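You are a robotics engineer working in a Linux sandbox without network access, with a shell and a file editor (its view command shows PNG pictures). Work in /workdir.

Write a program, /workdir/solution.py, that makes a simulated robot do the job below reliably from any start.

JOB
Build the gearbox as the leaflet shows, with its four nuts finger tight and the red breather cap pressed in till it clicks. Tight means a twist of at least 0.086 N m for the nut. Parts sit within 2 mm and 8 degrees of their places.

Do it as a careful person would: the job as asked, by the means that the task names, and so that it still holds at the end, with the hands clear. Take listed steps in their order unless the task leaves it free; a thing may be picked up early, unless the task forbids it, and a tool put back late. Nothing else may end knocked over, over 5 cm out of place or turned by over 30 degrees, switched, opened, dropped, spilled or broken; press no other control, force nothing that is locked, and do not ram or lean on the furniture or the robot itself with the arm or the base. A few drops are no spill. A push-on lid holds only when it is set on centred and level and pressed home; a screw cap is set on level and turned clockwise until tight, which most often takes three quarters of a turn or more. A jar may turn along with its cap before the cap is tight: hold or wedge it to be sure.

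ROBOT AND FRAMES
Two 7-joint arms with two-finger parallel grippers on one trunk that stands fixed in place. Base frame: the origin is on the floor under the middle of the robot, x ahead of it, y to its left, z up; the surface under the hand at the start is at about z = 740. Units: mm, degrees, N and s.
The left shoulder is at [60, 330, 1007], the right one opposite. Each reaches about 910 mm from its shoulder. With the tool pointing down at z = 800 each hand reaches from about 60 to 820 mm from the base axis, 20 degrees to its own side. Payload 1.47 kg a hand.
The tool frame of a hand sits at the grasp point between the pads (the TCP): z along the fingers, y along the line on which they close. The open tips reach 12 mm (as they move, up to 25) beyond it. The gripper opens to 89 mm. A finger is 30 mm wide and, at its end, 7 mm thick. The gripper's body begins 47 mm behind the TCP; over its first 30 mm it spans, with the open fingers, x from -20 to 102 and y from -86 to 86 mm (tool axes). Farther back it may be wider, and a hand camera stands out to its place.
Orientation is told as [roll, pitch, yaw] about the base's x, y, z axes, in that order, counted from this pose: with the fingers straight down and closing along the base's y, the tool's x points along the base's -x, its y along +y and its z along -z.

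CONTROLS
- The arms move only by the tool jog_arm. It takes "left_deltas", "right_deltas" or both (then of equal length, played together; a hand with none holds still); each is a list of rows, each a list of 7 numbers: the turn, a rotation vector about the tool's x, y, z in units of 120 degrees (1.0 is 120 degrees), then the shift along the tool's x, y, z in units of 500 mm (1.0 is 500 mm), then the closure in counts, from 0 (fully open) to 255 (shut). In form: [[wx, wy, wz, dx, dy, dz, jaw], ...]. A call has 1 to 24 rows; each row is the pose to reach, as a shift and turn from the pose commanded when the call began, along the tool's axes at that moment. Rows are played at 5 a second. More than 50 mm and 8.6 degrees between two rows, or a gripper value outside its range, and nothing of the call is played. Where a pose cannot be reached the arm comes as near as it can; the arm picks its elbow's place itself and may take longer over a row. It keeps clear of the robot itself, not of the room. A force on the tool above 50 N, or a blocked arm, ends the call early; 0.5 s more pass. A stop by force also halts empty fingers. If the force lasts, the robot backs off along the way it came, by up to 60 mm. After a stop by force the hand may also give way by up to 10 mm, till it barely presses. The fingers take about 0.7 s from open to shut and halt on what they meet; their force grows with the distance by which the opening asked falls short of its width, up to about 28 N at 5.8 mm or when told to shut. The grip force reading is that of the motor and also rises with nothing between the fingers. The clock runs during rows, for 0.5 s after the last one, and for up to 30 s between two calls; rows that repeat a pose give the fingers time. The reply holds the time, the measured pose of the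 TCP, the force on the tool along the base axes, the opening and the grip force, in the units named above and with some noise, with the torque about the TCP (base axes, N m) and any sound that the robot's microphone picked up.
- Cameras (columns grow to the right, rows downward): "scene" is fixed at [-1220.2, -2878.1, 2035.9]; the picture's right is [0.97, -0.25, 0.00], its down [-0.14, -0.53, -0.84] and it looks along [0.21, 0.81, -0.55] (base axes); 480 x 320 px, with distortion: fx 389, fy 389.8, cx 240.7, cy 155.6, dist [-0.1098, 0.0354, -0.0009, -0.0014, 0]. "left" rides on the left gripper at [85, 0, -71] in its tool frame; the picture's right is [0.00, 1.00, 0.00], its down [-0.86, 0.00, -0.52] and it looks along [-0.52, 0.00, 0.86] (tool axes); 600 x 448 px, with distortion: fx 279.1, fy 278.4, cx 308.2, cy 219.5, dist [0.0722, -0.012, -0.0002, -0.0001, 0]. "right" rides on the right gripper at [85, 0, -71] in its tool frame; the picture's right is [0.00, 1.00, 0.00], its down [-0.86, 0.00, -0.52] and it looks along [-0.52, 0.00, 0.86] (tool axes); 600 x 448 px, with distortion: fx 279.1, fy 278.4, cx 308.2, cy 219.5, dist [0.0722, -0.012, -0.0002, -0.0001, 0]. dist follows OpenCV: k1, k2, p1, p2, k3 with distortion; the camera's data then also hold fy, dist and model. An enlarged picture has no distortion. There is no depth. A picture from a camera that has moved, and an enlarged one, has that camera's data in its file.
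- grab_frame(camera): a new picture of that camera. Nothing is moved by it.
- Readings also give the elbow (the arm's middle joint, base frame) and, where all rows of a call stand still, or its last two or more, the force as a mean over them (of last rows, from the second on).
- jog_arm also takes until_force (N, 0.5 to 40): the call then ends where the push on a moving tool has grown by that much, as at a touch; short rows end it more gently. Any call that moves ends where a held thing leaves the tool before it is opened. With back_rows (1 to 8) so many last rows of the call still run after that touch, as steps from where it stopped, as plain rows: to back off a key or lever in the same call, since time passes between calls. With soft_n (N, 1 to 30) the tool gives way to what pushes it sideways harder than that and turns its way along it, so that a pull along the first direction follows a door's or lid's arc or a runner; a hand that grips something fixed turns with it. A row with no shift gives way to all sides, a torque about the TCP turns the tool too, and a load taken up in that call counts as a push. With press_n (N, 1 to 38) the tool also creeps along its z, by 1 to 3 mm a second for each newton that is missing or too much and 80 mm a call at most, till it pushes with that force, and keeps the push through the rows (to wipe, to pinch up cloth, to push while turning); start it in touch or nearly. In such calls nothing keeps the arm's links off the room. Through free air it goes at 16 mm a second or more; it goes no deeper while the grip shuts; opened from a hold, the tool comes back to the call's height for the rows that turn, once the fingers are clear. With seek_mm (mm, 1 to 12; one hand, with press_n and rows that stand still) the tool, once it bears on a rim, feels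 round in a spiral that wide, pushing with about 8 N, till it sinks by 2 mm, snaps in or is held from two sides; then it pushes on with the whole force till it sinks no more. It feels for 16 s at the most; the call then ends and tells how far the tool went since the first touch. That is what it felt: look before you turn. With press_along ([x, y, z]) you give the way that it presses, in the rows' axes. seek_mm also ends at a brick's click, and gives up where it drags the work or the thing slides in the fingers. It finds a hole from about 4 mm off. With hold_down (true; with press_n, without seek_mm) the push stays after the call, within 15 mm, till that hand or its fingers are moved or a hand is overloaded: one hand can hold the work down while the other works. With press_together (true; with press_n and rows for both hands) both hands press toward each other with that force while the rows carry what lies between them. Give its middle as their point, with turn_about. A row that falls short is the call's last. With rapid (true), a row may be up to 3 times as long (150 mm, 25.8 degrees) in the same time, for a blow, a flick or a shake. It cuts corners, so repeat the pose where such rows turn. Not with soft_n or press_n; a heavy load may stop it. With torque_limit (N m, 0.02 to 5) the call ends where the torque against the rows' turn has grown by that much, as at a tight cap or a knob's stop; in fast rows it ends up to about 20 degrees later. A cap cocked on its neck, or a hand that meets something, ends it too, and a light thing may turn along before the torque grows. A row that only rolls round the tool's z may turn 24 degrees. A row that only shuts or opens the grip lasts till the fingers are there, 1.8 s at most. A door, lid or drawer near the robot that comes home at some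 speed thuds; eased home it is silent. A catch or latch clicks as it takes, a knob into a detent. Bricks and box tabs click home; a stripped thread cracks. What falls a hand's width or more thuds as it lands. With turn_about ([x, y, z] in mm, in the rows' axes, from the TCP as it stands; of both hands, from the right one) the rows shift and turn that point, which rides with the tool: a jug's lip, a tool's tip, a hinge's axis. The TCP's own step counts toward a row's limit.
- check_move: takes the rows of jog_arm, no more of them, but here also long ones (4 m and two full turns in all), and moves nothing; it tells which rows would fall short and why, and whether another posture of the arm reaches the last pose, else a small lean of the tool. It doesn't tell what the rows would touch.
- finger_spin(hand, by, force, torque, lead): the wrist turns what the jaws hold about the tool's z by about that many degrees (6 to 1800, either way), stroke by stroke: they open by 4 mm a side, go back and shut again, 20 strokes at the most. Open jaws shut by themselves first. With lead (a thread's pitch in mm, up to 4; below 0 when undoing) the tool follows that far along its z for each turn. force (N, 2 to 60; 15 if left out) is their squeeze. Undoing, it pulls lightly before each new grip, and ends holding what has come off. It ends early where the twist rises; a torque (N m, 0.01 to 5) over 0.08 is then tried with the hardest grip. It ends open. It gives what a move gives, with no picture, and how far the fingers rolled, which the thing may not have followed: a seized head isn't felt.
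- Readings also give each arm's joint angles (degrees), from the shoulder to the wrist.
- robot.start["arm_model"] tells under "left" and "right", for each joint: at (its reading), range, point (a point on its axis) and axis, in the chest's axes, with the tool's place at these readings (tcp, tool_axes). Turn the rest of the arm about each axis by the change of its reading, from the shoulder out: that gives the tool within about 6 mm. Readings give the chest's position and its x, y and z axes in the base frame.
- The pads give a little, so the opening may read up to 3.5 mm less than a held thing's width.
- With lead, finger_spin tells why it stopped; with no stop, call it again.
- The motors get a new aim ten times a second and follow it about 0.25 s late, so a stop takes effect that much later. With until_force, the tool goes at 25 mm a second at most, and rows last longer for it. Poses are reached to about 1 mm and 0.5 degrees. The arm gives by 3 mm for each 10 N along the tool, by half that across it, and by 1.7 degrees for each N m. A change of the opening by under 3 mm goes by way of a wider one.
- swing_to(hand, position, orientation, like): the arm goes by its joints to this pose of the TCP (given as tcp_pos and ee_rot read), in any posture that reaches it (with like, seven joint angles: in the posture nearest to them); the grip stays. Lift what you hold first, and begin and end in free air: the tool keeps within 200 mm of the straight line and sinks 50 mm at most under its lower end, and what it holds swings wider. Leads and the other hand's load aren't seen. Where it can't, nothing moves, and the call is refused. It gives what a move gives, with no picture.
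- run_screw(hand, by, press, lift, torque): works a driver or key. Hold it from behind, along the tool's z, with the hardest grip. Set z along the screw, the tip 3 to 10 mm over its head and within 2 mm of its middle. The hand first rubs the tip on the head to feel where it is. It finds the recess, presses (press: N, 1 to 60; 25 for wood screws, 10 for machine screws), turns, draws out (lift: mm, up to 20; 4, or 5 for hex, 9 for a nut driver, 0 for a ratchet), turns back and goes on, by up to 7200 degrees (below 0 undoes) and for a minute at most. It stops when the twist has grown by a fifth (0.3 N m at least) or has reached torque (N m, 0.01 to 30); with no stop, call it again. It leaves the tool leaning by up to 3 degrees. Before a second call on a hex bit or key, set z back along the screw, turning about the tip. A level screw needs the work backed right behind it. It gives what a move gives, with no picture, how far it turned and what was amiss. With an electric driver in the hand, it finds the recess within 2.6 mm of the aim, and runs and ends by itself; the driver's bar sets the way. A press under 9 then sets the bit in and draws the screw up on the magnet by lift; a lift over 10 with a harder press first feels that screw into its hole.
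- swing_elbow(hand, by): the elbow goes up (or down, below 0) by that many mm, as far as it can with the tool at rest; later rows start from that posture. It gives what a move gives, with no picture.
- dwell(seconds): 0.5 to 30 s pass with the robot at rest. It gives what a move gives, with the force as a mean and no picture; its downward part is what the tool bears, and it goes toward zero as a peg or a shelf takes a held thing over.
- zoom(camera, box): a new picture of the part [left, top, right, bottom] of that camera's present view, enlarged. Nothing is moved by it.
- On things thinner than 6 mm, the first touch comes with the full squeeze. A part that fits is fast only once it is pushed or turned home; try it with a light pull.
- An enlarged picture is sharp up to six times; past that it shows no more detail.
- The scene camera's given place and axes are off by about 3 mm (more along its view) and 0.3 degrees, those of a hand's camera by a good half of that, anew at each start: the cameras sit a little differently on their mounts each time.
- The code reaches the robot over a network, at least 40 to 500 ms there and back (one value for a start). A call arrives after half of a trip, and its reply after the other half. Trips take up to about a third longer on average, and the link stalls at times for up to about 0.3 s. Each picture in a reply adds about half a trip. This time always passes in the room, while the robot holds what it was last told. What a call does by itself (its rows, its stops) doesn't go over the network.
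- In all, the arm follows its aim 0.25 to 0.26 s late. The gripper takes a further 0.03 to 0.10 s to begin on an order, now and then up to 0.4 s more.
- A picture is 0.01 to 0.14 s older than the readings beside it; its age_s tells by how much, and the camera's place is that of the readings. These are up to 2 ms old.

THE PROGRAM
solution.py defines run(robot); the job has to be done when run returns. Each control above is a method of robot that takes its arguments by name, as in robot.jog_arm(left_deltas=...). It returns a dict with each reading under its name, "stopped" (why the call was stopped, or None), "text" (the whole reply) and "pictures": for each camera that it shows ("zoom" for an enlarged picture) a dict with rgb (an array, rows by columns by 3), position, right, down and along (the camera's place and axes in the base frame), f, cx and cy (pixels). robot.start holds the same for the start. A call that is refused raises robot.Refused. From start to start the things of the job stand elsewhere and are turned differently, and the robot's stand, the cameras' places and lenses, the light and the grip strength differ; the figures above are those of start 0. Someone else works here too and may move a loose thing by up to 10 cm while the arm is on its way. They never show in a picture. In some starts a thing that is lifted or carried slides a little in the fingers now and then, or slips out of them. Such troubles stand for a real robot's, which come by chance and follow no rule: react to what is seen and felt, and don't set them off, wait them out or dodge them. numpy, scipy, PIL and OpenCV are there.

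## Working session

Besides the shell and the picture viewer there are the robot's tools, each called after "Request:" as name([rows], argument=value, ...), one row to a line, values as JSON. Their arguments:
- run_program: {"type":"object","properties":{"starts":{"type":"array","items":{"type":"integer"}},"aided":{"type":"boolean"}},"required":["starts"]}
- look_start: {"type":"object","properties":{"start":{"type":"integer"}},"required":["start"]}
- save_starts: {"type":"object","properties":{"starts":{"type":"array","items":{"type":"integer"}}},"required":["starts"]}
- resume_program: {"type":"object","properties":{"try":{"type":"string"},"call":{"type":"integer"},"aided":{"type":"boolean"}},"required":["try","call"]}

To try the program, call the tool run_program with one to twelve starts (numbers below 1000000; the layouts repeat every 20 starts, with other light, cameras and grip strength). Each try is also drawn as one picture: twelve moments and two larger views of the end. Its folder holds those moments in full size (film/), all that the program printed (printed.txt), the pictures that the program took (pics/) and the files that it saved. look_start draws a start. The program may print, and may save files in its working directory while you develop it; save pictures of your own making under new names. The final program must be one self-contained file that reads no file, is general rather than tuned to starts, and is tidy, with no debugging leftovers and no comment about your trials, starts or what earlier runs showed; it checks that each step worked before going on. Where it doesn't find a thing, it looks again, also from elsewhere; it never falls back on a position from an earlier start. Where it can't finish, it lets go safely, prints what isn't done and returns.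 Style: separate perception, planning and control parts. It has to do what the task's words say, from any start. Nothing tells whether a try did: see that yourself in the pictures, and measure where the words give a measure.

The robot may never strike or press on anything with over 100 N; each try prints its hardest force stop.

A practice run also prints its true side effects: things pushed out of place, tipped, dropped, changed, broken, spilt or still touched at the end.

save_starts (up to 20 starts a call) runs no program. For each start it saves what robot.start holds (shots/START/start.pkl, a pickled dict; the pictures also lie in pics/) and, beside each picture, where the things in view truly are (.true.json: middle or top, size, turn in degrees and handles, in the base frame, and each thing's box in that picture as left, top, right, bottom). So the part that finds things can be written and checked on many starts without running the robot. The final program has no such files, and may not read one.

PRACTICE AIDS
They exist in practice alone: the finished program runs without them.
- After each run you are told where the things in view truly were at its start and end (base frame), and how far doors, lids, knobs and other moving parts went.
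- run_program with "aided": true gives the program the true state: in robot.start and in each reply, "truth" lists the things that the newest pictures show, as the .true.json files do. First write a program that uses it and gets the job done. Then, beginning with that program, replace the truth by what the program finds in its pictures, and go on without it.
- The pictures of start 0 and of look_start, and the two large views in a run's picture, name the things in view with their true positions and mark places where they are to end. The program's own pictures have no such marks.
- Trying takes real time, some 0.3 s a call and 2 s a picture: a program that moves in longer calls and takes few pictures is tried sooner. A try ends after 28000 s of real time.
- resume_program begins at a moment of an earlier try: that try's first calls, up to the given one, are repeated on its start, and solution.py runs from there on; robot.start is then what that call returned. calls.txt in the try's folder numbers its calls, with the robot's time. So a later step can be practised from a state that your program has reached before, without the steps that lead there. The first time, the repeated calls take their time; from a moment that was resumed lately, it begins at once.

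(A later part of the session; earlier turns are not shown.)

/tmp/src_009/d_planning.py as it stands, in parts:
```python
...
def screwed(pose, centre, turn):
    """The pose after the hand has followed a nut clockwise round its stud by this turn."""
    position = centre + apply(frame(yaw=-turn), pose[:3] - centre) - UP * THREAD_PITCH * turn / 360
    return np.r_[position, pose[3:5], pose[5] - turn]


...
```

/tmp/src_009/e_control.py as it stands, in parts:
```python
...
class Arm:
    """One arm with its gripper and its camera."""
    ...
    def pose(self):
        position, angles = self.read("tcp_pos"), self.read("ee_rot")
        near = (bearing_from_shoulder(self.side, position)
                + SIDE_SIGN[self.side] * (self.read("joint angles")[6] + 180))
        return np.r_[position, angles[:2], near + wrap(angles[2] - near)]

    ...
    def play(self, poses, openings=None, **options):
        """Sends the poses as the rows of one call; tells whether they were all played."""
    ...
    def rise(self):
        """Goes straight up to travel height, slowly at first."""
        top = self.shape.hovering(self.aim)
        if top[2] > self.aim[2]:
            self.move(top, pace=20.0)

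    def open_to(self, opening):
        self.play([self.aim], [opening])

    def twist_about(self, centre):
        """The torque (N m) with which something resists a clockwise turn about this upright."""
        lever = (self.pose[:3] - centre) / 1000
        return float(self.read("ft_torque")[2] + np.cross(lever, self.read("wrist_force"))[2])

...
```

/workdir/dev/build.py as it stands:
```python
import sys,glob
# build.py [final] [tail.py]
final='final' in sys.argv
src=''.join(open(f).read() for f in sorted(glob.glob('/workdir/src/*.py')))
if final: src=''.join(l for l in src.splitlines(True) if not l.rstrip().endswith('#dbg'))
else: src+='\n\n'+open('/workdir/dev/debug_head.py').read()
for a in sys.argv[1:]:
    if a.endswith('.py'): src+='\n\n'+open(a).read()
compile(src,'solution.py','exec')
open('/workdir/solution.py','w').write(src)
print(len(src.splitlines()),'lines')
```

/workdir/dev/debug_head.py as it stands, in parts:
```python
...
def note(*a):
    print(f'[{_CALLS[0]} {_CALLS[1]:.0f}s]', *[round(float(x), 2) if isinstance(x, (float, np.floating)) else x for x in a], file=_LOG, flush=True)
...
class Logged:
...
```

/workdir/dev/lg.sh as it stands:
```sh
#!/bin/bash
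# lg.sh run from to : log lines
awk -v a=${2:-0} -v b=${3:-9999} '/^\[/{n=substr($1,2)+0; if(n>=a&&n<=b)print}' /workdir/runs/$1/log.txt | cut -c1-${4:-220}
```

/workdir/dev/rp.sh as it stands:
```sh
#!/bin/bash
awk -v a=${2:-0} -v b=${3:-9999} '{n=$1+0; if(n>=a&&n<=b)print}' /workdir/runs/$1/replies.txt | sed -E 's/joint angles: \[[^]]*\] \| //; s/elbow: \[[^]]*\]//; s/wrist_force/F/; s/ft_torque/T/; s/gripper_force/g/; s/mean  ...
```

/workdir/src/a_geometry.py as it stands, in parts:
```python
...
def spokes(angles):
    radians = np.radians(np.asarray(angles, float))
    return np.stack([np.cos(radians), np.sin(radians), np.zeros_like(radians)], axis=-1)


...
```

View /workdir/runs/009_start20/film.png

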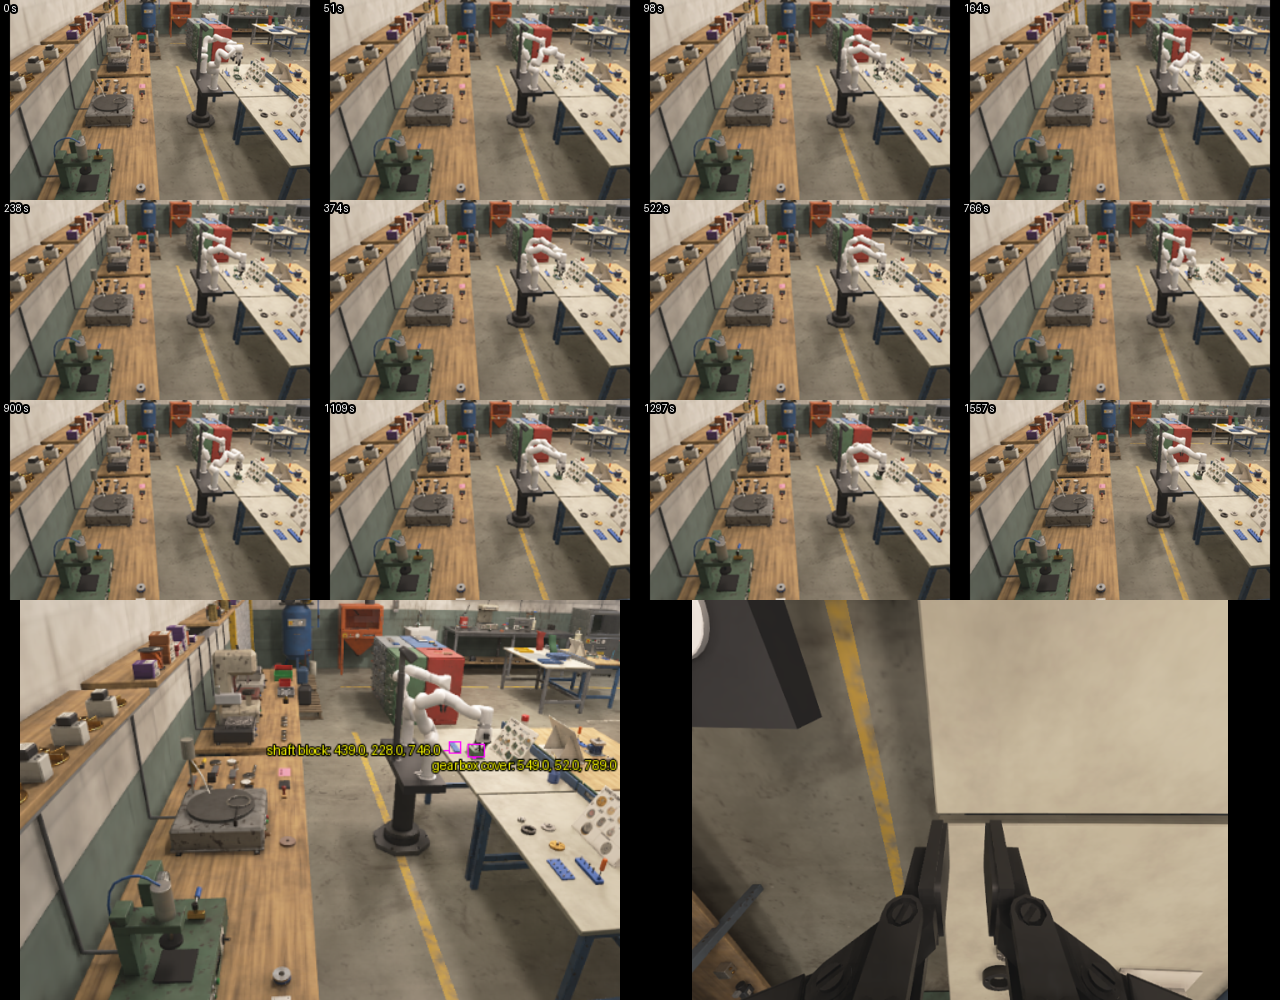

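```bash
cd /workdir && cat runs/009_start20/printed.txt | tail -20; dev/lg.sh 009_start20 66 135 200
```

```text
lower output bearing: the ball bearing slipped out of the fingers
small gear: the left arm fell short of its pose
output large gear: the right arm fell short of its pose
[66 137s] move left [480.   110.16 980.     0.     0.    90.02] miss [-0.1   0.64 -0.3  -0.1   0.1   0.18]
[69 145s] move right [633.48 -80.08 875.82   0.     0.   -90.  ] miss [ 0.72 -0.92 -0.62 -0.1   0.2  -0.1 ]
[70 145s] inspect ball bearing [632.5  -79.58 740.  ] 0.3 moved [-0.98  0.5 ] fit 0.99
[70 145s] plan ball bearing right [632.5  -79.58 767.82   0.    -0.   -89.7 ] 80.53 direct
[71 147s] move right [632.5  -79.58 875.82   0.    -0.   -89.7 ] miss [-0.3  -0.22 -0.32 -0.1   0.2   0.1 ]
[73 154s] gripped ball bearing 29.2 28.2 [-0.7   0.28  0.98 -0.    0.2   0.1 ]
[74 157s] move right [632.5  -79.58 880.48   0.    -0.   -89.7 ] miss [ 0.3  -0.02  1.32 -0.1   0.2   0.1 ]
[74 157s] carry [550.02  98.44 776.9   -0.1    0.2  -89.9 ] 80.17
[75 159s] move right [550.02  98.44 880.4   -0.1    0.2  -89.9 ] miss [-0.22 -0.04 -0.5   0.   -0.    0.3 ]
[76 159s] track gear case [-0.37  0.35 -0.1 ] 0.54
[78 164s]    held [ 0.36 -0.03  0.02  0.07  0.11  0.01] 0.86 [-0.02 -0.02  0.42  0.15 -0.16  0.03] 0.86
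[79 167s] move right [549.74  98.47 784.42  -0.03   0.09 -89.99] miss [ 0.66  0.93 -0.42 -0.07  0.01 -0.11]
[80 169s] insert [ 0.26 -0.17 -0.62 -0.07  0.01 -0.11] [-0.3  0.6 -0.9] False
[82 171s] move right [549.87  98.66 788.22  -0.05   0.09 -90.01] miss [-0.67 -0.06  0.18 -0.05  0.01 -0.09]
[84 174s] press bearing [ 0.16  0.16 -0.83  0.    0.1  -0.07] [ 0.  -0.2  2.3] False
[85 177s] move right [549.74  98.64 877.13   0.     0.   -90.03] miss [-0.34  0.46 -0.53  0.   -0.2  -0.07]
[86 177s] verify lower input bearing [ 0.06 -0.01  0.09 -0.37  0.04 -4.04] fit 0.96
[86 177s] plan ball bearing right [458.17 -99.68 767.82   0.     0.   -90.  ] 13.44 direct
[87 180s] move right [458.17 -99.68 875.82   0.     0.   -90.  ] miss [-0.07  0.38 -0.62  0.   -0.2  -0.1 ]
[88 180s] inspect ball bearing [458.54 -99.05 740.  ] -0.14 moved [0.37 0.63] fit 0.98
[88 180s] plan ball bearing right [458.54 -99.05 767.82   0.    -0.   -90.14] 13.45 direct
[89 182s] move right [458.54 -99.05 875.82   0.    -0.   -90.14] miss [-0.44 -0.25 -0.72 -0.   -0.2   0.04]
[91 189s] gripped ball bearing 29.9 28.3 [ 0.06 -0.35  0.58 -0.   -0.2   0.04]
[92 192s] move right [458.54 -99.05 880.25   0.    -0.   -90.14] miss [ 0.56  0.45  0.05 -0.   -0.2   0.04]
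[92 192s] carry [549.62  56.25 776.7   -0.    -0.2  -90.06] 10.86
[93 195s] move right [549.62  56.25 880.2   -0.    -0.2  -90.06] miss [ 0.08  0.35  0.7   0.   -0.   -0.04]
[94 195s] track gear case [ 0.22 -0.55 -0.03] 0.78
[96 200s]    held [ 0.16 -0.05  0.02  0.03  0.12 -0.01] 0.88 [-0.17 -0.04  0.38  0.06 -0.12 -0.01] 0.89
[97 202s] move right [549.88  55.58 784.22   0.03  -0.32 -90.1 ] miss [ 0.72 -0.08  0.68 -0.03  0.12  0.  ]
[98 204s] insert [-0.18  0.32 -0.72 -0.03  0.12  0.  ] [ 0.2  0.3 -0.4] False
[100 206s] move right [550.02  55.56 788.02   0.02  -0.3  -90.1 ] miss [-0.62 -0.16  1.08 -0.02  0.1   0.  ]
[102 210s] press bearing [-1.2  -0.23 -0.53  0.   -0.1   0.  ] [-0.2  0.3  1.3] False
[103 212s] move right [549.9   55.53 877.13   0.     0.   -90.1 ] miss [ 0.5  -0.13 -0.63  0.   -0.2   0.  ]
[104 212s] verify lower middle bearing [-0.22  0.01 -0.92 -0.31 -0.29 -0.46] fit 0.97
[104 212s] plan ball bearing right [ 587.65 -419.98  767.82    0.      0.   -150.  ] 20.01 direct
[105 217s] move right [ 587.65 -419.98  875.82    0.      0.   -150.  ] miss [ 0.05 -0.22  1.08  0.1   0.1   0.2 ]
[106 217s] inspect ball bearing [ 588.45 -420.06  740.  ] -1.42 moved [ 0.81 -0.08] fit 0.97
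[106 217s] plan ball bearing right [ 588.45 -420.06  767.82   -0.     -0.   -141.42] 20.02 direct
[107 220s] move right [ 588.45 -420.06  875.82   -0.     -0.   -141.42] miss [-0.65  0.66  0.28  0.1   0.1   0.02]
[109 226s] gripped ball bearing 30.0 28.1 [-0.55 -0.64 -0.62  0.1   0.1   0.02]
[110 229s] move right [ 588.45 -420.06  879.14   -0.     -0.   -141.42] miss [-0.85 -0.44 -0.64  0.1   0.1   0.02]
[110 229s] carry [549.71  13.22 775.6    0.1    0.1  -90.11] 21.49
[111 232s] SETBACK lower output bearing the ball bearing slipped out of the fingers
[113 236s] move right [ 480.   -98.4  980.     0.     0.  -103.3] miss [ 1.8 -4.2  2.8  0.1  0.  -0.4]
[116 242s] move right [ 360. -470.  985.    0.   10.  -90.] miss [-0.1 -0.1 -0.5  0.1 -0.2  0. ]
[118 245s] move right [ 590. -400.  985.    0.   10.  -90.] miss [ 0.   0.3  0.   0.1 -0.2  0. ]
[120 248s] move right [ 590. -110.  985.    0.   10.  -90.] miss [ 1.1  0.9  1.4 -0.1  0.2  0. ]
[122 251s] move right [400. -30. 985.   0.  10. -90.] miss [-0.7  1.  -0.4 -0.1  0.2 -0. ]
[124 254s] move right [ 360. -270.  985.    0.   10.  -90.] miss [ 0.4 -1.2  0.1 -0.1  0.2  0. ]
[126 257s] move right [ 360.08 -270.24  980.      0.      0.    -90.  ] miss [-0.48 -0.56 -0.4   0.    0.2  -0.  ]
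[129 262s] move left [360. 470. 985.   0.  10.  90.] miss [ 0.1  0.6  0.4  0.  -0.1 -0.2]
[131 265s] move left [590. 400. 985.   0.  10.  90.] miss [ 0.7 -2.1  0.8  0.  -0.2 -0.2]
[133 269s] move left [590. 110. 985.   0.  10.  90.] miss [-1.2 -0.4  0.2  0.1  0.2 -0.2]
[135 271s] move left [400.  30. 985.   0.  10.  90.] miss [ 0.6 -0.3  0.1  0.1  0.2 -0.2]
```

```bash
cd /workdir && for r in 20 35; do grep -E "stroke (1920|2040|2160|22)|tighten" runs/009_start$r/log.txt | head -22 | cut -c1-200; done
```

```text
[494 1045s] stroke 1920.0 120.0 [ 1.03 -0.23  1.97 -0.08  0.1  -0.42] [ 0.1 -2.   3.6] 0.0 12.6 None
[496 1051s] stroke 2040.0 120.0 [ 0.73 -0.23  0.79 -0.08  0.3  -0.02] [ 1.4 -0.3 -1.1] 0.04 12.9 None
[498 1055s] stroke 2160.0 12.61 [ 0.25 -0.04  0.03  0.02  0.3  -0.01] [-0.3 -0.2 -0.6] -0.1 12.7 stopped in row 3 (right hand): the torque grew by the amount asked; the commanded pose is now the measu
[499 1056s]    tighten 16.61 [0.31 0.11 0.04 0.02 0.3  0.59] [-0.8 -0.8  0.4] [-0.06  0.05  0.13] 0.12 13.1
[500 1057s]    tighten 20.61 [0.28 0.12 0.06 0.02 0.3  0.59] [-0.6 -0.5  1.3] [0.03 0.04 0.17] 0.17 13.1
[501 1058s]    tighten 24.61 [ 0.35 -0.11  0.07 -0.08  0.5   0.79] [-0.7  2.9  0.4] [ 0.02 -0.02  0.24] 0.23 13.1
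[551 1178s] stroke 1920.0 120.0 [-0.11  0.53  1.58 -0.16 -0.45 -0.46] [ 3.5 -3.  -0.7] 0.03 13.0 None
[553 1185s] stroke 2040.0 120.0 [-0.51  0.93  1.89 -0.16 -0.55 -0.16] [ 2.8 -1.9  0.6] 0.04 13.0 None
[555 1189s] stroke 2160.0 9.36 [-1.21  2.36  2.42 -0.16 -0.05 -0.2 ] [-0.2 -0.5 -0.5] -0.04 13.3 stopped in row 3 (left hand): the torque grew by the amount asked; the commanded pose is now the measur
[556 1190s]    tighten 13.36 [-1.18  2.56  2.44 -0.16  0.05  0.5 ] [-0.6  0.2  0.1] [ 0.01 -0.01  0.1 ] 0.11 13.3
[557 1191s]    tighten 17.36 [-0.96  2.61  2.25 -0.26 -0.05  0.3 ] [ 0.9 -1.1 -0.7] [ 0.05 -0.02  0.16] 0.15 13.3
[558 1192s]    tighten 21.36 [-0.82  2.79  2.47 -0.36  0.05  0.5 ] [ 2.7 -1.4 -0.4] [-0.06 -0.04  0.26] 0.23 13.3
[606 1304s] stroke 1920.0 120.0 [-0.43 -0.01  1.81  0.17  0.13 -0.1 ] [-3.1 -0.6  0.9] 0.0 13.3 None
[608 1310s] stroke 2040.0 120.0 [-0.23  0.59  1.92  0.17  0.33 -0.3 ] [-3.3  0.9  1.7] 0.01 13.0 None
[610 1317s] stroke 2160.0 120.0 [-0.53 -0.41  2.54  0.07  0.33 -0.2 ] [-2.8 -1.5  2.5] 0.03 13.0 None
[612 1321s] stroke 2280.0 13.83 [ 0.62  0.47  2.39  0.27  0.13 -0.07] [ 0.6  1.1 -0.1] -0.05 13.0 stopped in row 4 (left hand): the torque grew by the amount asked; the commanded pose is now the measu
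[613 1322s]    tighten 17.83 [0.53 0.41 2.3  0.27 0.13 0.33] [ 0.3 -0.3  0.3] [-0.08  0.08  0.14] 0.14 13.0
[614 1323s]    tighten 21.83 [0.59 0.44 2.52 0.37 0.13 0.43] [ 0.1 -0.8  0.3] [-0.11  0.07  0.15] 0.14 13.0
[615 1324s]    tighten 25.83 [0.57 0.47 2.63 0.47 0.23 0.63] [-0.9 -1.9 -0.4] [ 0.02 -0.07  0.2 ] 0.19 13.5
[666 1447s] stroke 1920.0 120.0 [-0.31  0.31 -0.12  0.07 -0.3  -0.1 ] [-0.4 -1.6  1.4] 0.01 12.8 None
[668 1454s] stroke 2040.0 120.0 [-0.21  0.71 -0.4  -0.03 -0.4  -0.  ] [ 0.8 -1.4  0.1] 0.02 12.8 None
[670 1458s] stroke 2160.0 13.15 [-0.15  0.05  0.24 -0.33 -0.1   0.05] [ 0.2 -0.1  0.1] -0.11 13.2 stopped in row 3 (right hand): the torque grew by the amount asked; the commanded pose is now the meas
[437 963s] stroke 1920.0 120.0 [ 0.1   0.09 -0.33  0.21 -0.05 -0.31] [-1.9 -1.2 -0.4] -0.01 13.2 None
[439 971s] stroke 2040.0 120.0 [ 1.2  -0.51 -0.01 -0.09  0.35 -0.11] [-1.   1.8  1.8] 0.01 13.4 None
[441 975s] stroke 2160.0 11.39 [ 0.5   0.05  0.03  0.01 -0.35 -0.12] [0.6 0.4 0.2] -0.06 12.8 stopped in row 3 (right hand): the torque grew by the amount asked; the commanded pose is now the measured
[442 976s]    tighten 15.39 [ 0.53  0.31 -0.06  0.11 -0.35  0.58] [ 1.5  0.3 -0.9] [ 0.01 -0.09  0.11] 0.12 12.8
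[443 977s]    tighten 19.39 [ 0.45  0.22  0.15  0.21 -0.35  0.58] [ 1.  -0.7  0.5] [ 0.02 -0.03  0.17] 0.18 12.8
[491 1101s] stroke 1920.0 120.0 [-2.22  0.49  0.88  0.28 -0.12  0.25] [-2.2 -1.2  1.8] 0.02 13.2 None
[493 1108s] stroke 2040.0 120.0 [-1.32 -0.21 -0.5  -0.12 -0.02  0.25] [-0.5 -0.9 -0.2] 0.01 13.4 None
[495 1112s] stroke 2160.0 10.17 [-1.1   0.21  0.23 -0.02 -0.02 -0.08] [-0.7  0.1 -0.5] -0.09 13.4 stopped in row 3 (right hand): the torque grew by the amount asked; the commanded pose is now the meas
[496 1113s]    tighten 14.17 [-1.21 -0.11  0.24 -0.02  0.08  0.02] [ 0.9 -0.6 -0.3] [ 0.04 -0.01  0.11] 0.1 13.4
[497 1114s]    tighten 18.17 [-1.31 -0.07  0.06 -0.02  0.08  0.42] [ 0.9  0.1 -0.1] [-0.02 -0.03  0.17] 0.16 13.6
[498 1115s]    tighten 22.17 [-1.31  0.3   0.07  0.08  0.08  0.42] [ 0.7  0.4 -0.5] [-0.03 -0.05  0.17] 0.16 13.9
[499 1116s]    tighten 26.17 [-1.2   0.    0.29  0.18  0.08  0.32] [ 0.1 -1.2 -0.1] [-0.05 -0.01  0.12] 0.12 13.9
[500 1117s]    tighten 30.17 [-1.38  0.44  0.4   0.18  0.08  0.22] [ 1.2 -0.1 -0.4] [-0.02 -0.03  0.1 ] 0.09 14.7
[501 1118s]    tighten 34.17 [-1.25  0.61  0.31  0.18 -0.02  0.12] [ 0.3 -0.2 -0.4] [ 0.02 -0.02  0.07] 0.07 14.8
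[502 1120s]    tighten 38.17 [-1.31  0.52  0.33  0.18 -0.02  0.02] [ 0.8 -0.1 -0.4] [0.01 0.   0.1 ] 0.09 14.8
[503 1121s]    tighten 42.17 [-1.16  0.45  0.24  0.18 -0.02  0.22] [-0.6  0.3 -0.1] [-0.06 -0.1   0.08] 0.08 14.8
[504 1122s]    tighten 46.17 [-1.08  0.42  0.26  0.18 -0.02 -0.08] [ 0.8 -0.2  0.2] [0.03 0.01 0.06] 0.05 14.8
[505 1123s]    tighten 50.17 [-1.09  0.31  0.37  0.28 -0.02  0.22] [ 0.1 -0.4  0.7] [-0.06 -0.06  0.03] 0.03 14.8
[506 1124s]    tighten 54.17 [-1.08  0.24  0.38  0.18 -0.02  0.02] [ 0.7  0.2 -0.1] [0.07 0.01 0.01] 0.01 14.8
[507 1125s]    tighten 58.17 [-1.54  0.18  0.4   0.18 -0.02 -0.08] [1.2 0.4 0. ] [-0.04 -0.04 -0.05] -0.05 14.6
```

```bash
cd /workdir && dev/rp.sh 009_start20 494 498 330; sed -n '494,498p' runs/009_start20/calls.txt | cut -c1-150; grep -n "^495 " runs/009_start20/replies.txt | grep -o "joint angles[^|]*"; sed -i "s/glob.glob('runs\/009\*')/glob.glob('runs\/009*') if os.path.exists(r+'\/snaps.pkl')/" dev/test_levels.py; time python3 dev/test_levels.py
```

```text
494 jog_arm {'right': (15, 255), 'rapid': True, 'torque_limit': 0.1} clock: 1044.6 p: [511.6, -16.8, 835.8] r: [0.0, 0.2, 169.5] F: [0.1, -2.0, 3.6] T: [0.0, 0.02, -0.01] width: 12.6 g: 28.0  right joints allow a turn about the tool's z of: [170.0, -250.0]
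495 jog_arm {'right': (9, 255), 'rapid': True} clock: 1047.4 p: [519.4, -23.7, 834.6] r: [0.2, 0.0, -70.0] F: [-0.8, -1.5, -0.2] mF: [-0.06, -0.9, -0.14] T: [0.01, 0.0, 0.03] width: 13.3 g: 28.4  right joints allow a turn about the tool's z of: [290.0, -130.0]
496 jog_arm {'right': (15, 255), 'rapid': True, 'torque_limit': 0.1} clock: 1051.2 p: [511.3, -16.8, 834.2] r: [0.0, 0.4, 169.9] F: [1.4, -0.3, -1.1] T: [-0.02, 0.0, 0.04] width: 12.9 g: 27.4  right joints allow a turn about the tool's z of: [170.0, -250.0]
497 jog_arm {'right': (9, 255), 'rapid': True} clock: 1054.0 p: [519.6, -24.2, 833.5] r: [0.0, 0.0, -69.9] F: [-0.7, -0.9, -0.6] mF: [-0.59, -0.34, 0.31] T: [0.06, -0.01, 0.05] width: 13.0 g: 27.7  right joints allow a turn about the tool's z of: [290.0, -130.0]
498 jog_arm {'right': (15, 255), 'rapid': True, 'torque_limit': 0.1} clock: 1055.2 p: [518.2, -24.5, 833.4] r: [0.1, 0.4, -82.7] F: [-0.3, -0.2, -0.6] T: [0.03, 0.08, -0.1] width: 12.7 g: 28.1  right joints allow a turn about the tool's z of: [270.0, -150.0] stopped in row 3 (right hand): the torque grew by the amount asked; the
494 1044.6 s jog_arm
495 1047.4 s jog_arm
496 1051.2 s jog_arm
497 1054.0 s jog_arm
498 1055.2 s jog_arm
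joint angles: [10.5, 26.7, 25.8, 107.2, -15.0, 49.2, -66.3] 
('ball bearing', 'near') 37 [0.93 0.94 0.94 0.94 0.95 0.96] 0.98
('breather cap', 'near') 4 [0.94 0.95 0.96 0.97] 0.96
('cover', 'near') 6 [0.64 0.68 0.74 0.75 0.79 0.82] 0.75
('large gear', 'near') 11 [0.78 0.8  0.82 0.82 0.84 0.86] 0.86
('long shaft', 'near') 8 [0.55 0.56 0.85 0.87 0.88 0.88] 0.88
('nut', 'far') 93 [0.13 0.22 0.27 0.28 0.34 0.44] 0.75
('nut', 'near') 14 [0.72 0.73 0.78 0.78 0.78 0.79] 0.81
('pinion shaft', 'far') 12 [0.63 0.78 0.78 0.8  0.81 0.81] 0.82
('pinion shaft', 'near') 7 [0.8  0.82 0.84 0.87 0.87 0.89] 0.87
('short shaft', 'near') 6 [0.87 0.88 0.88 0.9  0.9  0.9 ] 0.89
('small gear', 'far') 31 [0.12 0.13 0.14 0.15 0.15 0.18] 0.79
('small gear', 'near') 5 [0.84 0.86 0.88 0.88 0.89] 0.88

0.02 ball bearing 0 11.5 [0.49 0.51 0.49]
0.03 nut 0 6.0 [0.69 0.74 0.68]
1.02 nut 0 13.0 [0.4  0.62 0.58]
1.04 ball bearing 0 11.5 [0.5  0.51 0.48]
10.00 small gear 0 14.8 [0.53 0.64 0.52]
10.04 breather cap 0 13.0 [0.42 0.49 0.53]
10.06 ball bearing 0 6.5 [0.54 0.61 0.62]
13.06 short shaft 0 6.5 [0.46 0.37 0.49]
37.05 large gear 0 10.8 [0.46 0.52 0.43]
37.10 ball bearing 0 12.5 [0.43 0.54 0.56]
4.07 breather cap 90 3.0 [0.51 0.32 0.38]
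4.08 nut 0 13.0 [0.6  0.6  0.64]
9.05 nut 0 6.0 [0.6  0.66 0.32]
9.06 small gear 0 12.8 [0.65 0.66 0.64]
real	1m11.652s
user	1m36.540s
sys	0m1.520s
```

```bash
cd /workdir && cat > dev/t_nut.py <<'E'
def run(robot):
    robot = Logged(robot)
    robot.start = dict(robot.start, pictures={'right': robot.grab_frame(camera='right')['pictures']['right']})
    arm = Arm(robot, 'right'); arm.asked_opening = 0
    a, b = np.array([519.4, -23.7, 0]), np.array([511.4, -16.8, 0])
    start = arm.aim.copy(); start[:5] = [519.4, -23.7, 833.9, 0, 0]
    centre = start[:3] - 7 * spokes(-70)
    note(centre, start)
    turn = 0
    for step in [8] * 14 + [4] * 42:
        turn += step
        arm.play([screwed(start, centre, turn)] * 2)
        print(turn + 2040, round(arm.twist_about(centre), 2), arm.opening, arm.pose[2], end=' | ')
        if arm.twist_about(centre) > 0.2: break
    arm.open_to(18); arm.rise()
E
python3 dev/build.py dev/t_nut.py
```

```text
1903 lines
```

Request:
resume_program(try="009_start20", call=495)

```text
start 20: the program ran to its end; ended at 1075 s after 26 calls; force stops 0; side effects: none; picture: runs/012_start20/film.png
truly, at the start (base frame, mm): ball bearing middle [647.0, -216.0, 744.0], turned 9.0 degrees; ball bearing middle [632.0, -80.0, 744.0], turned -167.0 degrees; ball bearing middle [459.0, -100.0, 744.0], turned -138.0 degrees; ball bearing middle [570.0, -125.0, 744.0], turned -53.0 degrees; ball bearing middle [588.0, -420.0, 744.0], turned -32.0 degrees; ball bearing middle [481.0, -191.0, 744.0], turned -95.0 degrees; pinion shaft middle [361.0, 238.0, 782.0], turned 67.0 degrees; short shaft middle [433.0, 145.0, 779.0], turned -94.0 degrees; long shaft middle [446.0, 310.0, 787.0], turned -94.0 degrees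; large gear middle [785.0, -308.0, 750.0], turned 35.0 degrees; small gear middle [690.0, -6.0, 750.0], turned 174.0 degrees; large gear middle [531.0, -333.0, 750.0], turned 146.0 degrees; gearbox cover middle [657.0, 401.0, 763.0], turned -110.0 degrees; nut middle [429.0, 73.0, 746.0], turned -173.0 degrees; nut middle [640.0, 9.0, 746.0], turned 50.0 degrees; nut middle [379.0, -331.0, 746.0], turned -11.0 degrees
truly, at the end (base frame, mm): ball bearing middle [550.0, 99.0, 809.0], turned 51.0 degrees; ball bearing middle [550.0, 98.0, 751.0], turned -168.0 degrees; ball bearing middle [550.0, 56.0, 750.0], turned -139.0 degrees; ball bearing middle [550.0, 14.0, 809.0], turned -11.0 degrees; ball bearing middle [550.0, 57.0, 809.0], turned 8.0 degrees; pinion shaft middle [550.0, 98.0, 789.0], turned 95.0 degrees; short shaft middle [550.0, 56.0, 781.0], turned -90.0 degrees; long shaft middle [550.0, 14.0, 789.0], turned -150.0 degrees; large gear middle [550.0, 14.0, 788.0], turned 150.0 degrees; small gear middle [550.0, 57.0, 788.0], turned 150.0 degrees; large gear middle [550.0, 56.0, 767.0], turned 150.0 degrees; gearbox cover middle [550.0, 51.0, 790.0], turned -90.0 degrees; nut middle [429.0, 73.0, 746.0], turned -173.0 degrees; nut middle [640.0, 9.0, 746.0], turned 50.0 degrees; nut middle [517.0, -18.0, 810.0], turned -31.0 degrees; breather cap middle [695.0, 44.0, 751.0], turned 128.0 degrees
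2048 -0.04 13.3 834.5 | 2056 -0.02 13.3 834.5 | 2064 0.02 13.3 834.4 | 2072 -0.04 13.3 834.6 | 2080 -0.02 13.3 834.4 | 2088 0.01 13.3 834.3 | 2096 -0.0 13.3 834.4 | 2104 0.0 13.3 834.4 | 2112 0.03 12.9 834.4 | 2120 -0.03 12.9 834.1 | 2128 0.02 12.9 834.1 | 2136 -0.0 12.9 834.1 | 2144 -0.01 12.9 834.3 | 2152 0.02 12.9 834.1 | 2156 0.01 12.9 834.1 | 2160 0.01 12.9 834.3 | 2164 0.05 12.9 834.2 | 2168 0.01 13.1 834.2 | 2172 0.07 13.1 834.1 | 2176 0.05 13.1 834.1 | 2180 0.11 13.1 834.1 | 2184 0.13 13.1 834.0 | 2188 0.2 13.5 834.0 |
```

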